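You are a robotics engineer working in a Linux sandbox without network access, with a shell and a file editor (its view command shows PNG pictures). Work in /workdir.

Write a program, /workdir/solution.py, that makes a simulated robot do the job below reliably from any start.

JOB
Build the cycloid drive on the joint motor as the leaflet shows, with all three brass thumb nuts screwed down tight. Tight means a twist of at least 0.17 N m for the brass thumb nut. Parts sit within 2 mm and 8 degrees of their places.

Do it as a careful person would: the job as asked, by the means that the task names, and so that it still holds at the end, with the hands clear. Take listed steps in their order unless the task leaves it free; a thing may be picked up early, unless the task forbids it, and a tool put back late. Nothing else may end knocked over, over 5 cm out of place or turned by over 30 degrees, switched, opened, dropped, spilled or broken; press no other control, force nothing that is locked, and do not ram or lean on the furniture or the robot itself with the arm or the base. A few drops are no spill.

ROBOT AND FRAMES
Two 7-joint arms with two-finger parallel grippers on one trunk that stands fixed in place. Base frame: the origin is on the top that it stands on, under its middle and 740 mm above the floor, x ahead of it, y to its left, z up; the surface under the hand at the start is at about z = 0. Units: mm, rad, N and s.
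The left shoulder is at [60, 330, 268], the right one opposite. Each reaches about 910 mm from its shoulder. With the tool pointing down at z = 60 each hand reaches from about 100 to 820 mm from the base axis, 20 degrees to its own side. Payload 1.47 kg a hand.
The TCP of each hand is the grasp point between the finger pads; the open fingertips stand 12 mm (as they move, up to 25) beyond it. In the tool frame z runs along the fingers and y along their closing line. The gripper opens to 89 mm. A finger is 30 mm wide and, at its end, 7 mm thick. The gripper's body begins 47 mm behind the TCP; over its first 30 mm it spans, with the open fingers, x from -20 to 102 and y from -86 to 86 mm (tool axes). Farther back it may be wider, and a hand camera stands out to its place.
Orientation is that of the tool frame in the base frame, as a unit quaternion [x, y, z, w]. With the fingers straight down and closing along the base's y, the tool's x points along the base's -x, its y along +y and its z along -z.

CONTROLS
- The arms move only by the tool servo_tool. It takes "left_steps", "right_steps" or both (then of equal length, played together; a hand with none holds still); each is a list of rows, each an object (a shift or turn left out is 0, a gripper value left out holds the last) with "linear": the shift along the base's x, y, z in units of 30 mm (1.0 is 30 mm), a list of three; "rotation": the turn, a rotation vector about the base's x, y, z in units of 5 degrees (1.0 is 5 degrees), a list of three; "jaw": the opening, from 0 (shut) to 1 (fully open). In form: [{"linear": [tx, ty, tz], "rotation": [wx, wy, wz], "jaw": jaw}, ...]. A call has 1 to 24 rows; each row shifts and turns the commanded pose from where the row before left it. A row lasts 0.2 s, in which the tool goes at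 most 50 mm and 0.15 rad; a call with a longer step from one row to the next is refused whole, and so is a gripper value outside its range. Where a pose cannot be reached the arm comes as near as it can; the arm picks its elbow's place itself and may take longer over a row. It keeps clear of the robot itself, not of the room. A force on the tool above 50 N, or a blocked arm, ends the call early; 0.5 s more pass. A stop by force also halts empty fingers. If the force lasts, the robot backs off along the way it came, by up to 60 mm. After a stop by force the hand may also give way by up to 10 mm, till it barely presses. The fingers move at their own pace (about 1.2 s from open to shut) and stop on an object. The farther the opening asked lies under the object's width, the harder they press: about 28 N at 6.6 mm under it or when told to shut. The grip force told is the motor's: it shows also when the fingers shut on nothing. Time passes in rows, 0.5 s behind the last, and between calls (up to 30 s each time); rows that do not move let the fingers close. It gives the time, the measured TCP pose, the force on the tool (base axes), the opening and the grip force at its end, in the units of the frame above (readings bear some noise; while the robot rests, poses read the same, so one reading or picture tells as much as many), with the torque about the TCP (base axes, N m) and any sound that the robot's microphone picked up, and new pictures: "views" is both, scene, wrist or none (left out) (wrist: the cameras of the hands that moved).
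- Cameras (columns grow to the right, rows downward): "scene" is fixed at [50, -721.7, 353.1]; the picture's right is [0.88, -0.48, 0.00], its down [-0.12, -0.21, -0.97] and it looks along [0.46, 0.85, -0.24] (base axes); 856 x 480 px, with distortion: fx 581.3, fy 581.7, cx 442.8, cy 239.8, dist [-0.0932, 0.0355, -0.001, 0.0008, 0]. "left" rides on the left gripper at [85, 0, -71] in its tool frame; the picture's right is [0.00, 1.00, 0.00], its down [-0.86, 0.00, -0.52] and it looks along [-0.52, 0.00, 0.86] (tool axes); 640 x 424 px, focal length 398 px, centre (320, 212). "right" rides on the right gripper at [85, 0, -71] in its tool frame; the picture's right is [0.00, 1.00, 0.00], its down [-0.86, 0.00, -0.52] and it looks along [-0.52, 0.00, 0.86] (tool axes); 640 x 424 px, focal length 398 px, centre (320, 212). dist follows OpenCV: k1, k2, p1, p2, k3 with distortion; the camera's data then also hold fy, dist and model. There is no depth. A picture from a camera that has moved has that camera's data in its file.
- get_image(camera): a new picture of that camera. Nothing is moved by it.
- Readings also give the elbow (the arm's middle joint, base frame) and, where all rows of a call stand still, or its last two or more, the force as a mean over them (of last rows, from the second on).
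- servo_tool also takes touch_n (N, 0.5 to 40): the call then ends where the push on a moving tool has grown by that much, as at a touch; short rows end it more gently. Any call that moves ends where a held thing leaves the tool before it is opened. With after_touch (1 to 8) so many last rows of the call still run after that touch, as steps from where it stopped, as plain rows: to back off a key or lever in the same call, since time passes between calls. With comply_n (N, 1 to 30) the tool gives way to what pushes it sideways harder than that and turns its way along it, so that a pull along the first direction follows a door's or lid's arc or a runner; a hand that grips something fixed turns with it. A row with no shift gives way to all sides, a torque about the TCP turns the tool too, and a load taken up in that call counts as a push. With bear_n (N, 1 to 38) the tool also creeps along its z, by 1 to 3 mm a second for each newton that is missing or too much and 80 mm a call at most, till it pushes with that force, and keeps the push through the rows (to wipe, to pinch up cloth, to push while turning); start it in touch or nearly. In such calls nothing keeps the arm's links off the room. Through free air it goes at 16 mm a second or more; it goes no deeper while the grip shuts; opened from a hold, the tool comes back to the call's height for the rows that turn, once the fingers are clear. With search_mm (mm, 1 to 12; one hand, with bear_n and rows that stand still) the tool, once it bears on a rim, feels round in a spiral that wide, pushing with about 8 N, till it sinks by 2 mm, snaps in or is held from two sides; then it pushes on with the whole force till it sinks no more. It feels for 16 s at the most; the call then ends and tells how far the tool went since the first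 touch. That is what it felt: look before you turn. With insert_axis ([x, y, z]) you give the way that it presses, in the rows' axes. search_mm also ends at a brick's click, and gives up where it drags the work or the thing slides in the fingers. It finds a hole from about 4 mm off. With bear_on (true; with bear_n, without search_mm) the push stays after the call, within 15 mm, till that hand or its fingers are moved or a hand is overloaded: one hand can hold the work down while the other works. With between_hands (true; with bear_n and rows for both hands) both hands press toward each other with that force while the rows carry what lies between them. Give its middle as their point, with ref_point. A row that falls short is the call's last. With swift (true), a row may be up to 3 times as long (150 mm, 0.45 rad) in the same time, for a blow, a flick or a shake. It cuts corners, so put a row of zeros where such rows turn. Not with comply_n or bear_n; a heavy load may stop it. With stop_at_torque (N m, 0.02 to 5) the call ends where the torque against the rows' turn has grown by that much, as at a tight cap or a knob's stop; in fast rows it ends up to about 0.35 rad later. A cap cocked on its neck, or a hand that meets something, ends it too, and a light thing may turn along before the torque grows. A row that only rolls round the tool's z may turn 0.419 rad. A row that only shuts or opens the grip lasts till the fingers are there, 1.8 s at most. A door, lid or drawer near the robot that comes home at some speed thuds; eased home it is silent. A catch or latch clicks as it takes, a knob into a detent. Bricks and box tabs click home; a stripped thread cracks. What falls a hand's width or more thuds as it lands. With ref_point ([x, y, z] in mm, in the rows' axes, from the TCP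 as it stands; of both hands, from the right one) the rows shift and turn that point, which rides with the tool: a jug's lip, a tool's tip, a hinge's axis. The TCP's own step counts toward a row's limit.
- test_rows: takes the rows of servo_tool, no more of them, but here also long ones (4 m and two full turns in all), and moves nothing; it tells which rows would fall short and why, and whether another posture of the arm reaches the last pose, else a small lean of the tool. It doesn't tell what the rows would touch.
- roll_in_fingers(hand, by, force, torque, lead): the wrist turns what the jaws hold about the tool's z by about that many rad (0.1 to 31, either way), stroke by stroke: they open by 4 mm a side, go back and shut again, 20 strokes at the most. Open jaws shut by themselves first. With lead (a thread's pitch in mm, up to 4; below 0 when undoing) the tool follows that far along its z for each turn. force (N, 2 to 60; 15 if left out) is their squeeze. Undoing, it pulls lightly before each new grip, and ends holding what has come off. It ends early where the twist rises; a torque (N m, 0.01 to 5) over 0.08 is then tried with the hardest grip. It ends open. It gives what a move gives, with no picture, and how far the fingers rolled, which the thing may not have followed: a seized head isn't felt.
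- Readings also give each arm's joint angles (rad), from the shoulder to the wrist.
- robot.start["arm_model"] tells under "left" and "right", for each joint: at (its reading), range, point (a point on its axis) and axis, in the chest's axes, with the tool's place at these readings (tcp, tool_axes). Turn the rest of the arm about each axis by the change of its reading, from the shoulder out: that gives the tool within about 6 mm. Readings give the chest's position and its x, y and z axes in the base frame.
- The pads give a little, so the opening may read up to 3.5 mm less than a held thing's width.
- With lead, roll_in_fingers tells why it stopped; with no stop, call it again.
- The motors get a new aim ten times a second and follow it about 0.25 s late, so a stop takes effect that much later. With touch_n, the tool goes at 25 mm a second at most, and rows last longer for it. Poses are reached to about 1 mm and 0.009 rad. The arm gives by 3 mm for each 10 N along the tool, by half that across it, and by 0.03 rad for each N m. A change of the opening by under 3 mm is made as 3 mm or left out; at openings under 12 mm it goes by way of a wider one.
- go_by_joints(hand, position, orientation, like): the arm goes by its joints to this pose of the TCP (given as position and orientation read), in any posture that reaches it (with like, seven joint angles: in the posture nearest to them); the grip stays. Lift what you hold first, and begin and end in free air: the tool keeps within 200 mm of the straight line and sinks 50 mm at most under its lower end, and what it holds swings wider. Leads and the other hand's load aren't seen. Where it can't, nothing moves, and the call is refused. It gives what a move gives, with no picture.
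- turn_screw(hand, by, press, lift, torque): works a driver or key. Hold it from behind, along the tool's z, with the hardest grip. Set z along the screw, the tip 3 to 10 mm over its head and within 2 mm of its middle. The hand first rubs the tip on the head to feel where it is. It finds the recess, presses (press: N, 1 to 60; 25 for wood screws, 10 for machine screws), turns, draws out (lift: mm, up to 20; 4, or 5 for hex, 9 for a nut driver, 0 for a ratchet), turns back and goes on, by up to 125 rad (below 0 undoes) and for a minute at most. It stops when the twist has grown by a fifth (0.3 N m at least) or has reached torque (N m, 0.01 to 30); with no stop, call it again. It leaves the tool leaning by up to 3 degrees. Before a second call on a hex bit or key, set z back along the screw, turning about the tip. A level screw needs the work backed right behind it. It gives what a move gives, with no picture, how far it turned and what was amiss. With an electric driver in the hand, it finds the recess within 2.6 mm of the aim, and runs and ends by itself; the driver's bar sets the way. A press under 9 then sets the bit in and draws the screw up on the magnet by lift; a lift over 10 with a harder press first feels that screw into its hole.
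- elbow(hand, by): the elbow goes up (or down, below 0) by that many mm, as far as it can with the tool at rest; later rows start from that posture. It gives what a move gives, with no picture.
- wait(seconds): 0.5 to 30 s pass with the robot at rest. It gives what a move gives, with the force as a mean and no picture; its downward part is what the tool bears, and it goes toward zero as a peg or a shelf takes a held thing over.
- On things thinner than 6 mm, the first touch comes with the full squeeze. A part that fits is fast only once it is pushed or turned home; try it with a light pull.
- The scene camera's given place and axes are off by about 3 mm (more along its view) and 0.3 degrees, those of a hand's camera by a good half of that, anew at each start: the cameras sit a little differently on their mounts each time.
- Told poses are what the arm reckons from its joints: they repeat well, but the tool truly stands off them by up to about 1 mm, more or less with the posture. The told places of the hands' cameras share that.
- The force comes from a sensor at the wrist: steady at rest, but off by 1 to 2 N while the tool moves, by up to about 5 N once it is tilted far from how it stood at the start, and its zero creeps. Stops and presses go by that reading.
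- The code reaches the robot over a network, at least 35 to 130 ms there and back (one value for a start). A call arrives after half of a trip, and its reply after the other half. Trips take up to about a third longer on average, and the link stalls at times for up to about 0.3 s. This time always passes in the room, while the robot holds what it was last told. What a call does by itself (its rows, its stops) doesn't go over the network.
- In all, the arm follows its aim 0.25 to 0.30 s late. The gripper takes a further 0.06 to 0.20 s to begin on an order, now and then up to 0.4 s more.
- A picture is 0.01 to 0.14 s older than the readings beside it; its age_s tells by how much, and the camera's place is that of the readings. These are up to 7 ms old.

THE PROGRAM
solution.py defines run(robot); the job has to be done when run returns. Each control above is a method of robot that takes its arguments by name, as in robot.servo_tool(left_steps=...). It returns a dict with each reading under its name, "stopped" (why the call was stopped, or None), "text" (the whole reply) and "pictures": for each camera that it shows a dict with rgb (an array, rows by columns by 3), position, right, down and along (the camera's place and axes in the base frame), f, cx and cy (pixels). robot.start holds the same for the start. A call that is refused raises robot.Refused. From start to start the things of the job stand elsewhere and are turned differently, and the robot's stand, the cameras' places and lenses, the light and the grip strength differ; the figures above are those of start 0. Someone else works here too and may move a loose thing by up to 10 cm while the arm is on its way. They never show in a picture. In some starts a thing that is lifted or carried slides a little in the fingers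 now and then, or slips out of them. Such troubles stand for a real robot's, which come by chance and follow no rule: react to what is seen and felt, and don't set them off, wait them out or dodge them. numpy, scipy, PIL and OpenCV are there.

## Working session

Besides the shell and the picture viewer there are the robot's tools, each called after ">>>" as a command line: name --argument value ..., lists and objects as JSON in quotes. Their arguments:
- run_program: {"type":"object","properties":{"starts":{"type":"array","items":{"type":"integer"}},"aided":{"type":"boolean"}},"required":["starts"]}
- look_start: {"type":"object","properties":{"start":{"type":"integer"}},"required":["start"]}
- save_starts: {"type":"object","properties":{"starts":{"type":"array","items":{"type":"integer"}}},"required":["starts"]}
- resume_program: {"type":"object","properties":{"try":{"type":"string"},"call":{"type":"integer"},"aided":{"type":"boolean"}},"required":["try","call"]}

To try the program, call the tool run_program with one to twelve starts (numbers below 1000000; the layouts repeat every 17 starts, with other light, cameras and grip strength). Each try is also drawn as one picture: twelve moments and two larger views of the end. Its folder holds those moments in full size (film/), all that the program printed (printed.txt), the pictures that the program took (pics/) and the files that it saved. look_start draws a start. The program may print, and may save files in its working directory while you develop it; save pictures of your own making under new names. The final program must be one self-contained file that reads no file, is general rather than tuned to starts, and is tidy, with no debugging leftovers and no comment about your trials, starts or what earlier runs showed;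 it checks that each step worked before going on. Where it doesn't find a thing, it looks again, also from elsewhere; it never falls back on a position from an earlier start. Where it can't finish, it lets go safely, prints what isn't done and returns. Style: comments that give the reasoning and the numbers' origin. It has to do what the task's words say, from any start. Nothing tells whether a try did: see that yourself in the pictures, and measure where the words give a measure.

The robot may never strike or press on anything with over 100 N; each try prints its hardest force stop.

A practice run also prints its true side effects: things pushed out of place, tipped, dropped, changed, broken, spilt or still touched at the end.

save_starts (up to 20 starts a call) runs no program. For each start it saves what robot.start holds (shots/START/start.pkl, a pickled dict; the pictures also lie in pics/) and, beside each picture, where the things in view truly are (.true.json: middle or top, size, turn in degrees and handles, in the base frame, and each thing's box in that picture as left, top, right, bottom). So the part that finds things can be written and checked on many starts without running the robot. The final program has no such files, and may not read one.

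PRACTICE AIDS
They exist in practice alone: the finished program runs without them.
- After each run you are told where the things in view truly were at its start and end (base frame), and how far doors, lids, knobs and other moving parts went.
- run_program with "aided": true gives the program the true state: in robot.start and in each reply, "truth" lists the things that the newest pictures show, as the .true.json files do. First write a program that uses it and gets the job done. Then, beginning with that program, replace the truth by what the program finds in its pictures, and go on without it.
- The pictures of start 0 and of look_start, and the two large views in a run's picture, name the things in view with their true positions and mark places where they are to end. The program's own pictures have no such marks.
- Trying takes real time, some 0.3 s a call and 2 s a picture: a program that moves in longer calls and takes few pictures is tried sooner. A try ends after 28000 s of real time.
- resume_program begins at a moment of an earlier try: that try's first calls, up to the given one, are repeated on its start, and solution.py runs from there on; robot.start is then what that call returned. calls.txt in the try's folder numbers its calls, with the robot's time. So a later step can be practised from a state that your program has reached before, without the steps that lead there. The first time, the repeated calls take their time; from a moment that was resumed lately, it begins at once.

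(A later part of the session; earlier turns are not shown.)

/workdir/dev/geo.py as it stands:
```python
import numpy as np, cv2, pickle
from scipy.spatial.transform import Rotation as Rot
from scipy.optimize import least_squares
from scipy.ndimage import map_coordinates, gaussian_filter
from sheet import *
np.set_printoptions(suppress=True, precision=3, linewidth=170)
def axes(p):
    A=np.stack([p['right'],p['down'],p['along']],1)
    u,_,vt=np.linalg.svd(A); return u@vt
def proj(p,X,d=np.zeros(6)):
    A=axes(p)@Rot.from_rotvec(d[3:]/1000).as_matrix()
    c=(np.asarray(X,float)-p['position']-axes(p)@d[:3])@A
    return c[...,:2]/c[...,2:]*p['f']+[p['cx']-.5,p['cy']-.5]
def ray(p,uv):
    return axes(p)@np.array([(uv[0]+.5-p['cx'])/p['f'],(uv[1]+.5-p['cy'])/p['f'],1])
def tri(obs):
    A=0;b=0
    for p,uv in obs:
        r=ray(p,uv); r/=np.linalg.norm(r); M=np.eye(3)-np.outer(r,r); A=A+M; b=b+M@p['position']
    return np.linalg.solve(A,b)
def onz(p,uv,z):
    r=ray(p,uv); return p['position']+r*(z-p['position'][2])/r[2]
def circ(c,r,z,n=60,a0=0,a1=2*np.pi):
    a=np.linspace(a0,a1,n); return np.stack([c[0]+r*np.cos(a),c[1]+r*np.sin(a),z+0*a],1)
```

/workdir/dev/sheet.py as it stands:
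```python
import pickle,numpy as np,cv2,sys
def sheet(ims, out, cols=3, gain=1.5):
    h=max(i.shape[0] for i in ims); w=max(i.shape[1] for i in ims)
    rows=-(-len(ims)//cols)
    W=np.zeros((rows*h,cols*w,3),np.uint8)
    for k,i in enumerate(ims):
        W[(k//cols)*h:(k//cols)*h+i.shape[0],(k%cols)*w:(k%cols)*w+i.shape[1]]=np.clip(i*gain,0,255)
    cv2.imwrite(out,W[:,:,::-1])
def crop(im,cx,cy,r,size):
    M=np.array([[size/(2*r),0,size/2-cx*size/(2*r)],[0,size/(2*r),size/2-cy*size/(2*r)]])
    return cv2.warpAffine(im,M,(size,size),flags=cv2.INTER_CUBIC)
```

>>> resume_program --try "runs/006_start0" --call 173 --aided true

```text
start 0: the program ran to its end; ended at 461 s after 39 calls; force stops 0; side effects: none; picture: runs/007_start0/film.png
truly, at the start (base frame, mm): bronze roller middle [397.0, 255.0, 7.0], turned -110.0 degrees; bronze roller middle [221.0, 187.0, 7.0], turned 35.0 degrees; bronze roller middle [553.0, 264.0, 7.0], turned 132.0 degrees; bronze roller middle [360.0, 454.0, 7.0], turned 80.0 degrees; bronze roller middle [363.0, 354.0, 7.0], turned -90.0 degrees; bronze roller middle [425.0, 188.0, 7.0], turned -5.0 degrees; small bearing middle [266.0, -175.0, 7.0], turned 74.0 degrees; large bearing middle [488.0, 16.0, 5.0], turned -72.0 degrees; lobed disc middle [332.0, -166.0, 9.0], turned -86.0 degrees; output hub middle [174.0, -219.0, 25.0], turned 143.0 degrees; three-armed cover middle [471.0, -170.0, 9.0], turned -89.0 degrees; brass thumb nut middle [198.0, -113.0, 7.0], turned 128.0 degrees; brass thumb nut middle [421.0, 373.0, 7.0], turned -65.0 degrees; brass thumb nut middle [262.0, 131.0, 7.0], turned -130.0 degrees; cycloid drive leaflet middle [657.0, -69.0, 133.0], turned -88.0 degrees
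truly, at the end (base frame, mm): bronze roller middle [375.0, 30.0, 53.0], turned 156.0 degrees; bronze roller middle [363.0, 58.0, 53.0], turned 1.0 degrees; bronze roller middle [102.0, 256.0, 7.0], turned 118.0 degrees; bronze roller middle [307.0, 58.0, 53.0], turned -7.0 degrees; bronze roller middle [295.0, 30.0, 53.0], turned -13.0 degrees; bronze roller middle [307.0, 1.0, 53.0], turned -158.0 degrees; bronze roller middle [335.0, -11.0, 53.0], turned -7.0 degrees; large bearing middle [335.0, 30.0, 74.0], turned -84.0 degrees; lobed disc middle [335.0, 29.0, 55.0], turned -91.0 degrees; output hub middle [335.0, 30.0, 73.0], turned 163.0 degrees; three-armed cover middle [351.0, 30.0, 80.0], turned -90.0 degrees; brass thumb nut middle [198.0, -113.0, 7.0], turned 128.0 degrees; brass thumb nut middle [421.0, 373.0, 7.0], turned -65.0 degrees; brass thumb nut middle [304.0, 84.0, 83.0], turned 149.0 degrees; cycloid drive leaflet middle [657.0, -69.0, 133.0], turned -88.0 degrees
 q [ 0.02 -0.38 -0.13  2.35 -0.05  1.16 -2.23] F [0.3 0.4 0.2] w 53.2 t 269.7 
left go [262. 131. 170.] err [-0.4 -0.8 -0.2] rot [ 0.  0. -1.] q [-0.07 -0.83  0.79  2.71  0.61  1.17  1.4 ] F [-0.8 -0.7  0.4] w 38.1 t 271.3 
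{'name': 'brass thumb nut', 'centre': [262.0, 131.0, 7.0], 'size': [24.0, 24.0, 13.0], 'yaw': -130.0, 'tilt': 0, 'foot_top_z': [0.0, 13.0]}
left go [262.  131.   67.5] err [-0.1  0.4 -0.2] rot [-2.  3. -1.] q [-0.15 -0.54  1.06  2.85  0.75  0.73  1.38] F [-0.2 -0.5  0. ] w 38.1 t 272.6 
left go [262.  131.   27.5] err [ 0.4 -0.3  0.1] rot [4. 0. 0.] q [-0.33 -0.34  1.29  2.86  0.73  0.49  1.41] F [-0.3 -0.6  0.3] w 38.1 t 274.1 
jaw 0 -> 23.1 28.1 [ 0.  -0.7  0. ] [262.5 130.7  27.6] 275.7 
left go [262. 131. 170.] err [-0.1  0.5 -1.3] rot [ 1. -2.  0.] q [-0.06 -0.83  0.78  2.71  0.6   1.16  1.4 ] F [-0.6 -0.7 -0.5] w 23.1 t 277.9 
left go [303.2  84.6 170. ] err [ 0.1   1.14 -0.3 ] rot [-2. -0.  1.] q [-0.   -0.48  0.75  2.56  0.39  0.98  0.61] F [-0.3 -0.2 -0.2] w 23.1 t 281.0 
left go [303.2  84.6 123.6] err [-0.2   1.14 -0.4 ] rot [-2. -0.  1.] q [-0.03 -0.37  0.83  2.62  0.38  0.81  0.64] F [ 0.1 -0.5 -0.5] w 23.1 t 282.4 
left go [303.2  84.6 100.6] err [ 0.5  -0.26  9.6 ] rot [-2. -0.  1.] q [-0.04 -0.33  0.85  2.64  0.36  0.75  0.66] F [-0.4 -0.6  0.5] w 23.1 t 284.4 stopped in row 7 (left hand): the force on the tool changed by as much as was asked; the commanded pose now lies on the row's line, as far along as the tool got
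  >>> nut above seat 6.6
>>> t: 347.6 | position: [304.2, 84.2, 108.0] | orientation: [0.194, 0.981, 0.004, -0.002] | force: [-0.1, -0.7, -0.1] | mean force: [-0.1, -0.87, -0.51] | torque: [0.12, -0.01, 0.0] | gripper_width: 35.5 | finger_force: 0.0 | fingers rolled: 19.373 | strokes: 7
>>> t: 408.1 | position: [304.2, 84.2, 105.7] | orientation: [0.194, 0.981, 0.004, 0.003] | force: [-0.4, -0.4, -0.3] | mean force: [-0.32, -0.53, -0.26] | torque: [0.07, -0.04, 0.0] | gripper_width: 35.5 | finger_force: 0.1 | fingers rolled: 15.708 | strokes: 6
>>> t: 460.2 | position: [304.1, 84.6, 105.0] | orientation: [0.997, 0.078, 0.004, 0.0] | force: [-0.4, -0.5, -0.2] | mean force: [-0.39, -0.43, -0.19] | torque: [0.07, -0.04, 0.0] | gripper_width: 35.5 | finger_force: 0.1 | fingers rolled: 4.712 | strokes: 6 | stopped: the twist at the wrist rose to the torque asked for
left go [304.1  84.6 165. ] err [ 0.   0.1 -0.2] rot [ 0. -2. -0.] q [ 0.97 -0.35 -0.18  2.58 -0.09  0.9   1.02] F [-0.5 -0.6 -0.1] w 35.5 t 461.3
```

```bash
cd /workdir; d=$(ls -d runs/* | tail -1); grep -E -B1 '>>>' $d/printed.txt | sed 's/the commanded pose now.*//;s/orientation[^|]*|//;s/[a-z]* joints allow[^|]*//' | cut -c1-400; cd dev; python3 -c "
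from sheet import *
P=pickle.load(open('../$d/P.pkl','rb'))
ims=[P[k]['rgb'] for k in P if k in ('cov_held','cov_after','nut_on','nut_0','nut_1','nut_after')]
sheet(ims,'../pics/a.png',3,1.3)
"
```

```text
right go [334.7  30.  100.9] err [-0.4 -0.8 21.7] rot [3. 4. 4.] q [ 0.48  0.1   0.45  2.26 -0.05  0.79 -1.87] F [-0.4  0.6  0.7] w 48.8 t 261.0 stopped in row 8 (right hand): the force on the tool changed by as much as was asked; 
  >>> cov above seat 18.7
>>> t: 264.1 | position: [334.4, 29.9, 103.2] |  force: [-0.5, -0.1, 0.8] | mean force: [-1.91, -0.09, 4.07] | torque: [-0.12, 0.09, 0.02] | gripper_width: 48.8 | finger_force: 27.1 | | the right tool went since the first touch: [0.1, 0.1, -18.7] | stopped in row 4 (right hand): it sank and bears again, or is held from two sides; the commanded pose is now the measured one
  >>> cov above seat -0.7
--
left go [303.2  84.6 100.6] err [ 0.5  -0.26  9.6 ] rot [-2. -0.  1.] q [-0.04 -0.33  0.85  2.64  0.36  0.75  0.66] F [-0.4 -0.6  0.5] w 23.1 t 284.4 stopped in row 7 (left hand): the force on the tool changed by as much as was asked; 
  >>> nut above seat 6.6
>>> t: 347.6 | position: [304.2, 84.2, 108.0] |  force: [-0.1, -0.7, -0.1] | mean force: [-0.1, -0.87, -0.51] | torque: [0.12, -0.01, 0.0] | gripper_width: 35.5 | finger_force: 0.0 | fingers rolled: 19.373 | strokes: 7
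>>> t: 408.1 | position: [304.2, 84.2, 105.7] |  force: [-0.4, -0.4, -0.3] | mean force: [-0.32, -0.53, -0.26] | torque: [0.07, -0.04, 0.0] | gripper_width: 35.5 | finger_force: 0.1 | fingers rolled: 15.708 | strokes: 6
>>> t: 460.2 | position: [304.1, 84.6, 105.0] |  force: [-0.4, -0.5, -0.2] | mean force: [-0.39, -0.43, -0.19] | torque: [0.07, -0.04, 0.0] | gripper_width: 35.5 | finger_force: 0.1 | fingers rolled: 4.712 | strokes: 6 | stopped: the twist at the wrist rose to the torque asked for
```

View /workdir/pics/a.png

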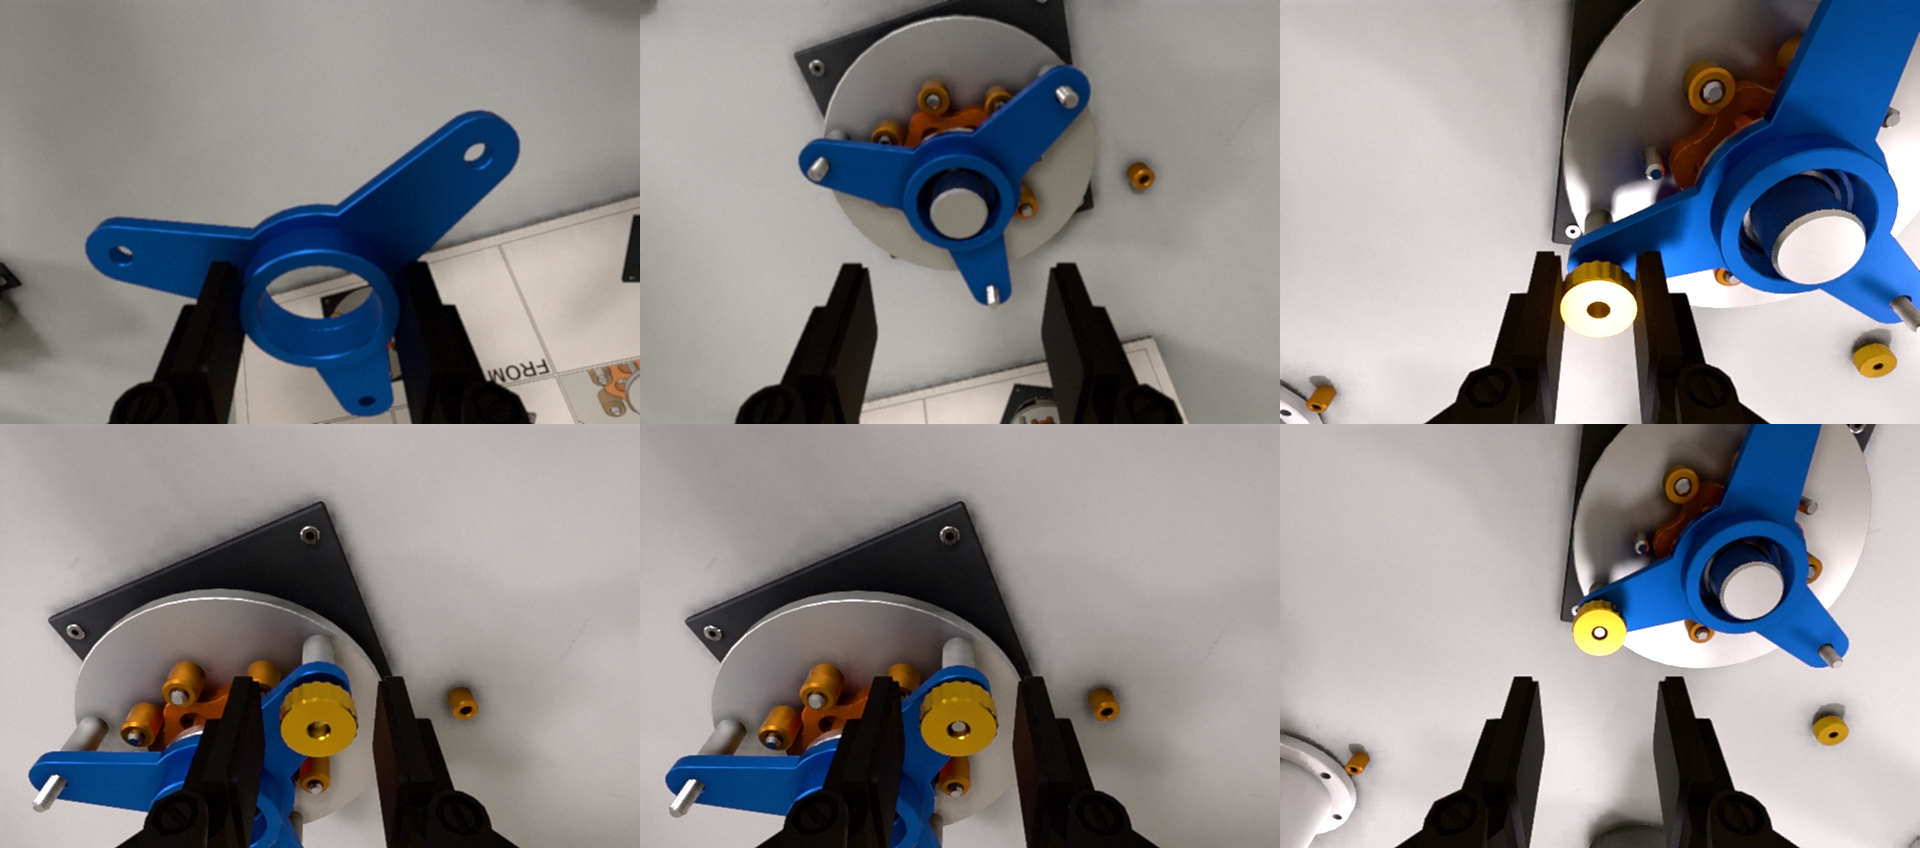

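```bash
cd /workdir; ls; ls dev runs; cat dev/base2.py; cat dev/vis0.py
```

```text
dev
layouts.txt
pics
runs
shots
solution.py
start0
dev:
ba.pkl
ba2.py
ba3.pkl
ba3.py
ba_motor.py
base.py
base2.py
geo.py
sheet.py
vis0.py

runs:
002_start0
003_start0
004_start0
005_start0
006_start0
007_start0
import numpy as np, cv2, pickle
from scipy.spatial.transform import Rotation as Rot
np.set_printoptions(suppress=True, precision=3, linewidth=170)
DOWN = np.diag([-1., 1., -1.])
CAM_P = np.array([85., 0, -70.5])
def Rz(a): return Rot.from_rotvec([0,0,a]).as_matrix()
def Ry(a): return Rot.from_rotvec([0,a,0]).as_matrix()
def Rx(a): return Rot.from_rotvec([a,0,0]).as_matrix()
TILT = np.arctan2(.5165,.8563)
P={}
def brief(o, side):
    return ' | '.join(l for l in o['text'].split('\n') if not l.startswith(('left' if side=='right' else 'right','chest')) and 'elbow' not in l and 'joint angles' not in l).replace(side+'_','')
class Arm:
    def __init__(s, robot, side):
        s.r, s.side = robot, side
        s.take(robot.start); s.sync()
    def sync(s): s.cp, s.cR = s.p.copy(), s.R.copy()
    def take(s, o):
        s.o = o
        s.p = np.array(o[s.side+'_position'], float)
        s.R = Rot.from_quat(o[s.side+'_orientation']).as_matrix()
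        s.w = o[s.side+'_gripper_width']
        s.f = np.array(o[s.side+'_force'])
        s.q = np.array(o[s.side+'_joint angles'])
        return o
    def rows(s, p, R, step=45., jaw=None, turn=.14):
        d = np.asarray(p, float) - s.cp
        w = Rot.from_matrix(R @ s.cR.T).as_rotvec()
        n = int(max(1, np.ceil(np.linalg.norm(d)/step), np.ceil(np.linalg.norm(w)/turn)))
        row = {'linear': list(d/n/30), 'rotation': list(np.degrees(w)/n/5)}
        if jaw is not None: row['jaw'] = jaw/89
        return [dict(row) for _ in range(n)]
    def play(s, rows, **k):
        for i in range(0, len(rows), 24):
            o = s.take(s.r.servo_tool(**{s.side+'_steps': rows[i:i+24]}, **k))
            if o['stopped']: break
        return o
    def go(s, p, R=None, step=45., jaw=None, say=False, **k):
        R = s.cR if R is None else R
        p=np.array(p,float)
        o = s.play(s.rows(p, R, step, jaw), **k)
        e = s.p - p
        print(s.side, 'go', np.round(p,1), 'err', np.round(e,2), 'rot', np.round(Rot.from_matrix(s.R@R.T).as_rotvec()*1000), 'q', s.q.round(2), 'F',s.f,'w',s.w,'t', o['t'], o['stopped'] or '')
        if say: print('   ',brief(o,s.side))
        s.cp,s.cR=p,R
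        if o['stopped'] or np.linalg.norm(e)>3: s.sync()
        return o
    def jaw(s,w):
        o=s.play([{'jaw':w/89}]); print('jaw',w,'->',s.w,o[s.side+'_finger_force'],s.f,s.p,o['t'],o['stopped'] or ''); return o
    def pic(s,name):
        p = s.r.get_image(camera=s.side)['pictures'][s.side]; p['tcp']=s.p; p['R']=s.R; p['w']=s.w; P[name]=p
        pickle.dump(P, open('P.pkl','wb'))
        return p
    def cam_to(s, target, dist, yaw=0., pitch=0.):
        R = Rz(yaw) @ Ry(TILT - pitch) @ DOWN
        along = R @ np.array([-np.sin(TILT), 0, np.cos(TILT)])
        c = np.asarray(target, float) - dist*along
        return c - R @ CAM_P, R
from geo import *
class View:
    def __init__(s,p):
        s.rgb=p['rgb']; s.A=axes(p); s.C=np.array(p['position'],float); s.f=p['f']; s.c=np.array([p['cx']-.5,p['cy']-.5])
        s.gray=gaussian_filter(s.rgb.astype(np.float32).mean(2),.6)
        s.A0,s.C0=s.A.copy(),s.C.copy()
    def project(s,X):
        c=(X-s.C)@s.A; return c[...,:2]/c[...,2:]*s.f+s.c
    def move(s,d):
        s.C=s.C+s.A@d[:3]; s.A=s.A@Rot.from_rotvec(d[3:]/1000).as_matrix()
    def delta(s):
        return np.r_[s.A0.T@(s.C-s.C0),Rot.from_matrix(s.A0.T@s.A).as_rotvec()*1000]
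    def jac(s,X,N):
        c=(X-s.C)@s.A
        g=np.c_[N,-(N*c[:,:2]).sum(1)/c[:,2]]*s.f/c[:,2:]
        return np.c_[-g,np.cross(g,c)/1000]
def hidden(X,C,cyl,grow=0.):
    cyl=np.asarray(cyl,float); d=C-X
    t0=np.maximum((cyl[None,:,3]-X[:,None,2])/d[:,None,2],0); t1=(cyl[None,:,4]-X[:,None,2])/d[:,None,2]
    rel=cyl[None,:,:2]-X[:,None,:2]; t=(rel*d[:,None,:2]).sum(2)/(d[:,:2]**2).sum(1)[:,None]
    t=np.clip(t,t0,np.maximum(t0,t1)); dist=np.linalg.norm(rel-t[...,None]*d[:,None,:2],axis=2)
    return (t1>t0+1e-6)&(dist<cyl[None,:,2]+grow)
def ring(c,r,z,n):
    a=(np.arange(n)+.5)*2*np.pi/n; e=np.c_[np.cos(a),np.sin(a),0*a]
    return np.r_[c[:2],z]+r*e, np.c_[-e[:,1],e[:,0],0*a], e
def sides(c,r,z0,z1,C,n):
    d=C[:2]-np.array(c[:2]); a=np.arctan2(d[1],d[0]); b=np.arccos(min(1,r/np.hypot(*d)))
    t=np.repeat([a+b,a-b],n); e=np.c_[np.cos(t),np.sin(t),0*t]; X=np.r_[c[:2],0]+r*e; X[:,2]=np.tile(np.linspace(z0,z1,n),2)
    return X,np.tile([0,0,1.],(2*n,1)),e
def normals(v,X,T,O):
    U=v.project(X); t=v.project(X+.1*T)-U; o=v.project(X+.1*O)-U
    N=np.c_[-t[:,1],t[:,0]]; N/=np.linalg.norm(N,axis=1)[:,None]+1e-12
    return U,N*np.where((N*o).sum(1)<0,-1,1)[:,None]
def profile(img,U,N,reach):
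    s=np.arange(-reach-1,reach+1.01,.25); Q=U[:,None]+s[None,:,None]*N[:,None]
    I=map_coordinates(img,[Q[...,1],Q[...,0]],order=1,mode='nearest')
    return s[4:-4],I[:,8:]-I[:,:-8]
def peak(s,g):
    j=g.argmax(1); jj=np.clip(j,2,g.shape[1]-3); r=np.arange(len(j)); a,b,c=g[r,jj-2],g[r,jj],g[r,jj+2]
    return s[jj]+np.clip(.25*(a-c)/np.minimum(a-2*b+c,-1e-9),-.5,.5), np.where(j==jj,b,0)
```

```bash
cd /workdir; cat dev/ba2.py; cat dev/ba3.py; cat dev/sheet.py; cat dev/geo.py; cat layouts.txt dev/layouts.txt 2>/dev/null | head -60
```

```text
from vis0 import *
import sys
G=dict(x=336,y=29.6,yaw=0,z0=0.,hb=75,zb=4,Rd=72,zd=45,zl=37,Rp=40,rp=3,zp=62,Rs=63,rs=6,zs=69,rc=6,zc=59,ex=0,ey=-3,hs=64,zsc=7,rso=1.7,rst=3,zst=87,zcp=76,rcp=3,zf=45)
def model(g,C):
    c=np.array([g['x'],g['y']]); a=g['yaw']/1000; pol=lambda r,t:c+r*np.array([np.cos(a+t),np.sin(a+t)])
    E=[]
    def add(name,XTO,sign,keep=True): E.append((*XTO,np.full(len(XTO[0]),sign),np.full(len(XTO[0]),name),np.broadcast_to(keep,len(XTO[0]))))
    for k in range(4):
        n=np.r_[pol(1,k*np.pi/2)-c,0]; t=np.array([-n[1],n[0],0]); near=(C[:2]-c)@n[:2]>g['hb']
        X=np.r_[c,g['z0'] if near else g['zb']]+n*g['hb']+np.linspace(-70,70,29)[:,None]*t
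        add('baseN' if near else 'baseF',(X,np.tile(t,(29,1)),np.tile(n,(29,1))),1)
        add('socket',ring(pol(g['hs']*2**.5,(k+.5)*np.pi/2),g['rso'],g['zsc'],8),1)
    for z,near in ((g['zd'],False),(g['zl'],True)):
        X,T,O=ring(c,g['Rd'],z,120); B=X+(X-C)*((g['zb']-z)/(z-C[2])); b=B[:,:2]-c; b=np.abs(np.c_[b@[np.cos(a),np.sin(a)],b@[-np.sin(a),np.cos(a)]]).max(1)
        face=((C-X)*O).sum(1)>0
        add('deckN' if near else 'deckF',(X,T,O),-1,(face==near)&(b<72))
        if not near: add('deckT',(X,T,O),0,(~face)&(b>80))
    cyl=[[*c,g['Rd'],g['zl'],g['zd']]]
    for k in range(8):
        q=pol(g['Rp'],k*np.pi/4); cyl.append([*q,g['rp'],g['zd'],g['zp']]); add('pin',sides(q,g['rp'],g['zd']+2,g['zd']+13,C,5),0,np.hypot(*(q-C[:2]))>40)
        X,T,O=ring(q,g['rp'],g['zf'],12); add('foot',(X,T,O),1,((C-X)[:,:2]*O[:,:2]).sum(1)>.5*np.hypot(*(q-C[:2])))
    for k in range(3):
        q=pol(g['Rs'],k*2*np.pi/3); cyl+=[[*q,g['rs'],g['zd'],g['zs']],[*q,g['rst'],g['zs'],g['zst']]]; add('post',sides(q,g['rs'],g['zd']+2,g['zd']+20,C,8),0,np.hypot(*(q-C[:2]))>40)
        add('stud',sides(q,g['rst'],g['zs']+6,g['zs']+15,C,4),0,np.hypot(*(q-C[:2]))>40)
    q=c+[g['ex'],g['ey']]; cyl+=[[*q,g['rc'],g['zd'],g['zc']],[*c,g['rcp'],g['zc'],g['zcp']]]
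    add('cam',sides(q,g['rc'],g['zd']+2,g['zd']+11,C,6),0,np.hypot(*(q-C[:2]))>40)
    add('cpin',sides(c,g['rcp'],g['zc']+5,g['zc']+14,C,4),0,np.hypot(*(q-C[:2]))>40)
    return [np.concatenate(x) for x in zip(*E)],cyl
def measure(v,g,reach):
    (X,T,O,sg,nm,keep),cyl=model(g,v.C); U,N=normals(v,X,T,O)
    keep=keep&~hidden(X+.8*O+[0,0,.1],v.C,cyl).any(1)&(U[:,0]>6)&(U[:,0]<634)&(U[:,1]>6)&(U[:,1]<418)&((U[:,1]<275)|(abs(U[:,0]-320)<135))
    s,gr=profile(v.gray,U,N,reach); gr=np.where(sg[:,None]==0,np.abs(gr),gr*sg[:,None])
    return X,U,N,nm,keep,s,gr
def coarse(v,g):
    X,U,N,nm,keep,s,gr=measure(v,g,14); gr=np.tanh(np.maximum(gr[keep],0)/20); N=N[keep]
    best=max((gr[np.arange(len(N)),np.round((N@[a,b]-s[0])*4).astype(int)].sum(),a,b) for a in np.arange(-9,9.1,.5) for b in np.arange(-9,9.1,.5))
    d=np.median((X[keep]-v.C)@v.A[:,2]); v.move(np.r_[-best[1]*d/v.f,-best[2]*d/v.f,0,0,0,0])
def ba(V,G,free,prior=[.4,.4,.4,1,1,1],reaches=(3,3,2,2,2,2,1.5,1.5)):
    H=np.zeros(6); nf=len(free); n=nf+6+6*len(V)
    for reach in reaches:
        M=np.zeros((n,n)); b=np.zeros(n); st=[]
        for k,v in enumerate(V):
            X,U,N,nm,keep,s,gr=measure(v,G,reach); off,w=peak(s,gr); ok=keep&(w>5)
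            J=np.zeros((len(X),n)); J[:,nf+6+6*k:nf+12+6*k]=v.jac(X,N)
            for i,f in enumerate(free):
                g=dict(G); g[f]+=.01; J[:,i]=((v.project(model(g,v.C)[0][0])-U)*N).sum(1)/.01
            J=np.clip(J,-30,30)
            W=ok/(.4**2)/(1+(off/.4)**2)/3; M+=J.T@(J*W[:,None]); b+=J.T@(W*off); st.append((nm[ok],off[ok]))
            J=np.zeros((6,n)); J[:,nf:nf+6]=-np.eye(6); J[:,nf+6+6*k:nf+12+6*k]=np.eye(6); W=1/np.array(prior)**2
            M+=J.T@(J*W[:,None]); b+=J.T@(W*(H-v.delta()))
        M+=np.eye(n)*.02
        x=np.linalg.solve(M,b)
        for i,f in enumerate(free): G[f]+=x[i]
        H+=x[nf:nf+6]
        for k,v in enumerate(V): v.move(x[nf+6+6*k:nf+12+6*k])
    nm,off=[np.concatenate(a) for a in zip(*st)]
    print({k:float(round(G[k],2)) for k in free},H)
    print({str(a):(int((nm==a).sum()),float(np.median(off[nm==a]).round(2)),float(np.median(abs(off[nm==a])).round(2))) for a in set(nm)})
    return H
if __name__=='__main__':
    P=pickle.load(open('../runs/003_start0/P.pkl','rb')); P2=pickle.load(open('../runs/002_start0/P.pkl','rb'))
    V=[View(p) for p in [P[f'motor{k}'] for k in range(9)]+[P2[k] for k in ('motor_top','motor_top2','motor_obl')]]
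    for v in V: coarse(v,G)
    ba(V,G,['x','y','yaw','zd','zl','zb','zsc'],prior=[1,1,1,3,3,3])
    H=ba(V,G,['x','y','yaw','hb','zb','Rd','zd','zl','zf','Rp','rp','Rs','rs','rc','ex','ey','hs','zsc','rso','rst','rcp'],reaches=[2]*20)
    for v in V: d=v.delta()-H; print(d, 'at motor:', v.A0@(d[:3]+np.cross(d[3:]/1000,[0,0,175])))
    pickle.dump((G,V),open('ba.pkl','wb'))
from ba2 import *
G,V=pickle.load(open('ba.pkl','rb'))
G.update(hb=75,Rd=72,Rp=40,Rs=63,hs=64)
H=ba(V,G,['x','y','yaw','z0','zb','zd','zl','zf','zsc','ex','ey','rc'],reaches=[2]*12)
pickle.dump((G,V,H),open('ba3.pkl','wb'))
P=pickle.load(open('../runs/003_start0/P.pkl','rb'))
def rect(v,c,z,r,n):
    g=(np.arange(n)-(n-1)/2)*2*r/n; X=np.stack(np.broadcast_arrays(c[0]+g[None,:],c[1]-g[:,None],z),-1); U=v.project(X).astype('f4')
    return cv2.remap(v.rgb,U[...,0],U[...,1],cv2.INTER_CUBIC)
def fitring(v,c,r,z,img,sign,reach=4,mask=None):
    c=np.array(c,float)
    for it in range(8):
        X,T,O=ring(c,r,z,72); U,N=normals(v,X,T,O); s,g=profile(img,U,N,reach if it<4 else 2); off,w=peak(s,g*sign if sign else abs(g))
        J=np.stack([((v.project(X+.01*d)-U)*N).sum(1)/.01 for d in ([1,0,0]*np.ones(3),[0,1,0]*np.ones(3),O)],1); W=(w>3)/(1+(off/.5)**2)
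        x=np.linalg.solve(J.T@(J*W[:,None])+1e-6*np.eye(3),J.T@(W*off)); c+=x[:2]; r+=x[2]
    return np.r_[c,r,np.median(abs(off))]
W={k:View(p) for k,p in P.items()}
for v in W.values(): v.move(H)
def chan(v,w): return gaussian_filter(v.rgb.astype('f4')@np.array(w,'f4'),.6)
if __name__=='__main__':
  ims=[]
  for k,c,z,r in [('disc0',(332,-166),8,40),('disc0',(332,-166),18,40),('cover0',(471,-170),6,80),('cover0',(471,-170),18,40),('hub0',(174,-219),22,40),('sb0',(266,-175),14,20),('lb0',(488,16),10,20),('nut0',(198,-113),13,20)]:
    im=rect(W[k],c,z,r,480); 
    for t in range(-80,81,5):
        q=int(round(239.5+t*240/r)); cv2.line(im,(q,235),(q,245 if t%10 else 252),(0,170,0)); cv2.line(im,(235,q),(245 if t%10 else 252,q),(0,170,0))
    ims.append(im)
  sheet(ims,'../pics/rect.png',4)
  for k,c,r,z,w,sg in [('disc',(332,-166),15,18,(1,1,1),0),('disc',(332,-166),11.4,18,(1,1,1),0),('cover',(471,-170),22.5,18,(1,1,1),0),('cover',(471,-170),18,18,(1,1,1),0),('hub',(174,-219),12,50,(1,1,1),0),('hub',(174,-219),27,22,(1,1,1),0),('sb',(266,-175),10,14,(1,-1,0),-1),('sb',(266,-175),8.3,14,(1,-1,0),1),('lb',(488,16),17,10,(-1,0,1),-1),('lb',(488,16),14.3,10,(-1,0,1),1),('nut',(198,-113),12,13,(1,0,-1),-1),('nut',(198,-113),3.2,13,(1,1,1),1)]:
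    print(k,r,z,[fitring(W[k+j],c,r,z,chan(W[k+j],w),sg) for j in '01'])
import pickle,numpy as np,cv2,sys
def sheet(ims, out, cols=3, gain=1.5):
    h=max(i.shape[0] for i in ims); w=max(i.shape[1] for i in ims)
    rows=-(-len(ims)//cols)
    W=np.zeros((rows*h,cols*w,3),np.uint8)
    for k,i in enumerate(ims):
        W[(k//cols)*h:(k//cols)*h+i.shape[0],(k%cols)*w:(k%cols)*w+i.shape[1]]=np.clip(i*gain,0,255)
    cv2.imwrite(out,W[:,:,::-1])
def crop(im,cx,cy,r,size):
    M=np.array([[size/(2*r),0,size/2-cx*size/(2*r)],[0,size/(2*r),size/2-cy*size/(2*r)]])
    return cv2.warpAffine(im,M,(size,size),flags=cv2.INTER_CUBIC)
import numpy as np, cv2, pickle
from scipy.spatial.transform import Rotation as Rot
from scipy.optimize import least_squares
from scipy.ndimage import map_coordinates, gaussian_filter
from sheet import *
np.set_printoptions(suppress=True, precision=3, linewidth=170)
def axes(p):
    A=np.stack([p['right'],p['down'],p['along']],1)
    u,_,vt=np.linalg.svd(A); return u@vt
def proj(p,X,d=np.zeros(6)):
    A=axes(p)@Rot.from_rotvec(d[3:]/1000).as_matrix()
    c=(np.asarray(X,float)-p['position']-axes(p)@d[:3])@A
    return c[...,:2]/c[...,2:]*p['f']+[p['cx']-.5,p['cy']-.5]
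def ray(p,uv):
    return axes(p)@np.array([(uv[0]+.5-p['cx'])/p['f'],(uv[1]+.5-p['cy'])/p['f'],1])
def tri(obs):
    A=0;b=0
    for p,uv in obs:
        r=ray(p,uv); r/=np.linalg.norm(r); M=np.eye(3)-np.outer(r,r); A=A+M; b=b+M@p['position']
    return np.linalg.solve(A,b)
def onz(p,uv,z):
    r=ray(p,uv); return p['position']+r*(z-p['position'][2])/r[2]
def circ(c,r,z,n=60,a0=0,a1=2*np.pi):
    a=np.linspace(a0,a1,n); return np.stack([c[0]+r*np.cos(a),c[1]+r*np.sin(a),z+0*a],1)
0 [462.1, 354.9, 373.3] [462.8, -1.0, 369.3] [  50.  -721.7  353.1] [0.0, 0.1, 268.1]
    bronze roller [397.0, 255.0, 7.0] [14.0, 14.0, 14.0] -110.0 0 {}
    bronze roller [221.0, 187.0, 7.0] [14.0, 14.0, 14.0] 35.0 0 {}
    bronze roller [553.0, 264.0, 7.0] [14.0, 14.0, 14.0] 132.0 0 {}
    bronze roller [360.0, 454.0, 7.0] [14.0, 14.0, 14.0] 80.0 0 {}
    bronze roller [363.0, 354.0, 7.0] [14.0, 14.0, 14.0] -90.0 0 {}
    bronze roller [425.0, 188.0, 7.0] [14.0, 14.0, 14.0] -5.0 0 {}
    small bearing [266.0, -175.0, 7.0] [22.0, 22.0, 14.0] 74.0 0 {}
    large bearing [488.0, 16.0, 5.0] [37.0, 37.0, 10.0] -72.0 0 {}
    lobed disc [332.0, -166.0, 9.0] [68.0, 70.0, 18.0] -86.0 0 {}
    output hub [174.0, -219.0, 25.0] [54.0, 54.0, 50.0] 143.0 0 {}
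    three-armed cover [471.0, -170.0, 9.0] [131.0, 116.0, 18.0] -89.0 0 {}
    brass thumb nut [198.0, -113.0, 7.0] [24.0, 24.0, 13.0] 128.0 0 {}
    brass thumb nut [421.0, 373.0, 7.0] [24.0, 24.0, 13.0] -65.0 0 {}
    brass thumb nut [262.0, 131.0, 7.0] [24.0, 24.0, 13.0] -130.0 0 {}
    cycloid drive leaflet [657.0, -69.0, 133.0] [420.0, 193.0, 265.0] -88.0 0 {}
1 [333.7, 203.9, 358.9] [373.1, -120.8, 310.9] [ 185.6 -781.6  408.8] [0.0, -0.1, 268.2]
    bronze roller [448.0, 132.0, 7.0] [14.0, 14.0, 14.0] -132.0 0 {}
    bronze roller [381.0, 278.0, 7.0] [14.0, 14.0, 14.0] -77.0 0 {}
    bronze roller [196.0, 221.0, 7.0] [14.0, 14.0, 14.0] -14.0 0 {}
    bronze roller [323.0, 224.0, 7.0] [14.0, 14.0, 14.0] -44.0 0 {}
    bronze roller [523.0, 53.0, 7.0] [14.0, 14.0, 14.0] -118.0 0 {}
    bronze roller [491.0, -8.0, 7.0] [14.0, 14.0, 14.0] -136.0 0 {}
    bronze roller [277.0, 272.0, 7.0] [14.0, 14.0, 14.0] 82.0 0 {}
    bronze roller [470.0, 45.0, 7.0] [14.0, 14.0, 14.0] 144.0 0 {}
    small bearing [141.0, 55.0, 7.0] [22.0, 22.0, 14.0] -31.0 0 {}
    large bearing [136.0, -182.0, 5.0] [37.0, 37.0, 10.0] 144.0 0 {}
    lobed disc [347.0, -124.0, 9.0] [68.0, 70.0, 18.0] -70.0 0 {}
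    output hub [331.0, -236.0, 25.0] [54.0, 54.0, 50.0] 86.0 0 {}
    three-armed cover [474.0, -185.0, 9.0] [131.0, 116.0, 18.0] -94.0 0 {}
    brass thumb nut [277.0, 149.0, 7.0] [24.0, 24.0, 13.0] -88.0 0 {}
    brass thumb nut [315.0, 416.0, 7.0] [24.0, 24.0, 13.0] 179.0 0 {}
    brass thumb nut [208.0, 93.0, 7.0] [24.0, 24.0, 13.0] -30.0 0 {}
2 [308.1, 241.4, 385.1] [319.1, -31.4, 377.8] [  93.9 -646.2  728.5] [0.0, -0.1, 268.1]
    bronze roller [523.0, 314.0, 7.0] [14.0, 14.0, 14.0] -16.0 0 {}
    bronze roller [448.0, 249.0, 7.0] [14.0, 14.0, 14.0] 36.0 0 {}
    bronze roller [379.0, 285.0, 7.0] [14.0, 14.0, 14.0] -81.0 0 {}
    bronze roller [397.0, 169.0, 7.0] [14.0, 14.0, 14.0] 62.0 0 {}
    bronze roller [288.0, 376.0, 7.0] [14.0, 14.0, 14.0] 168.0 0 {}
    bronze roller [224.0, 348.0, 7.0] [14.0, 14.0, 14.0] -162.0 0 {}
    bronze roller [414.0, 384.0, 7.0] [14.0, 14.0, 14.0] 131.0 0 {}
    bronze roller [487.0, 314.0, 7.0] [14.0, 14.0, 14.0] 155.0 0 {}
    small bearing [142.0, -224.0, 7.0] [22.0, 22.0, 14.0] 144.0 0 {}
    large bearing [297.0, -312.0, 5.0] [37.0, 37.0, 10.0] 156.0 0 {}
    lobed disc [480.0, 131.0, 9.0] [68.0, 70.0, 18.0] 68.0 0 {}
    output hub [174.0, -156.0, 25.0] [54.0, 54.0, 50.0] 163.0 0 {}
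    three-armed cover [435.0, -174.0, 9.0] [131.0, 116.0, 18.0] -19.0 0 {}
    brass thumb nut [456.0, 47.0, 7.0] [24.0, 24.0, 13.0] -59.0 0 {}
    brass thumb nut [220.0, 114.0, 7.0] [24.0, 24.0, 13.0] 155.0 0 {}
    brass thumb nut [347.0, 469.0, 7.0] [24.0, 24.0, 13.0] -142.0 0 {}
3 [387.7, 253.3, 287.9] [384.5, -76.1, 381.4] [  90.3 -776.1  557.3] [0.1, -0.1, 268.0]
    bronze roller [545.0, 184.0, 7.0] [14.0, 14.0, 14.0] 163.0 0 {}
    bronze roller [160.0, 367.0, 7.0] [14.0, 14.0, 14.0] 73.0 0 {}
    bronze roller [482.0, 256.0, 7.0] [14.0, 14.0, 14.0] 147.0 0 {}
    bronze roller [436.0, 323.0, 7.0] [14.0, 14.0, 14.0] -34.0 0 {}
    bronze roller [434.0, 76.0, 7.0] [14.0, 14.0, 14.0] -107.0 0 {}
    bronze roller [332.0, 140.0, 7.0] [14.0, 14.0, 14.0] -89.0 0 {}
    bronze roller [332.0, 278.0, 7.0] [14.0, 14.0, 14.0] 176.0 0 {}
    bronze roller [203.0, 150.0, 7.0] [14.0, 14.0, 14.0] -6.0 0 {}
    small bearing [462.0, -9.0, 7.0] [22.0, 22.0, 14.0] 89.0 0 {}
```

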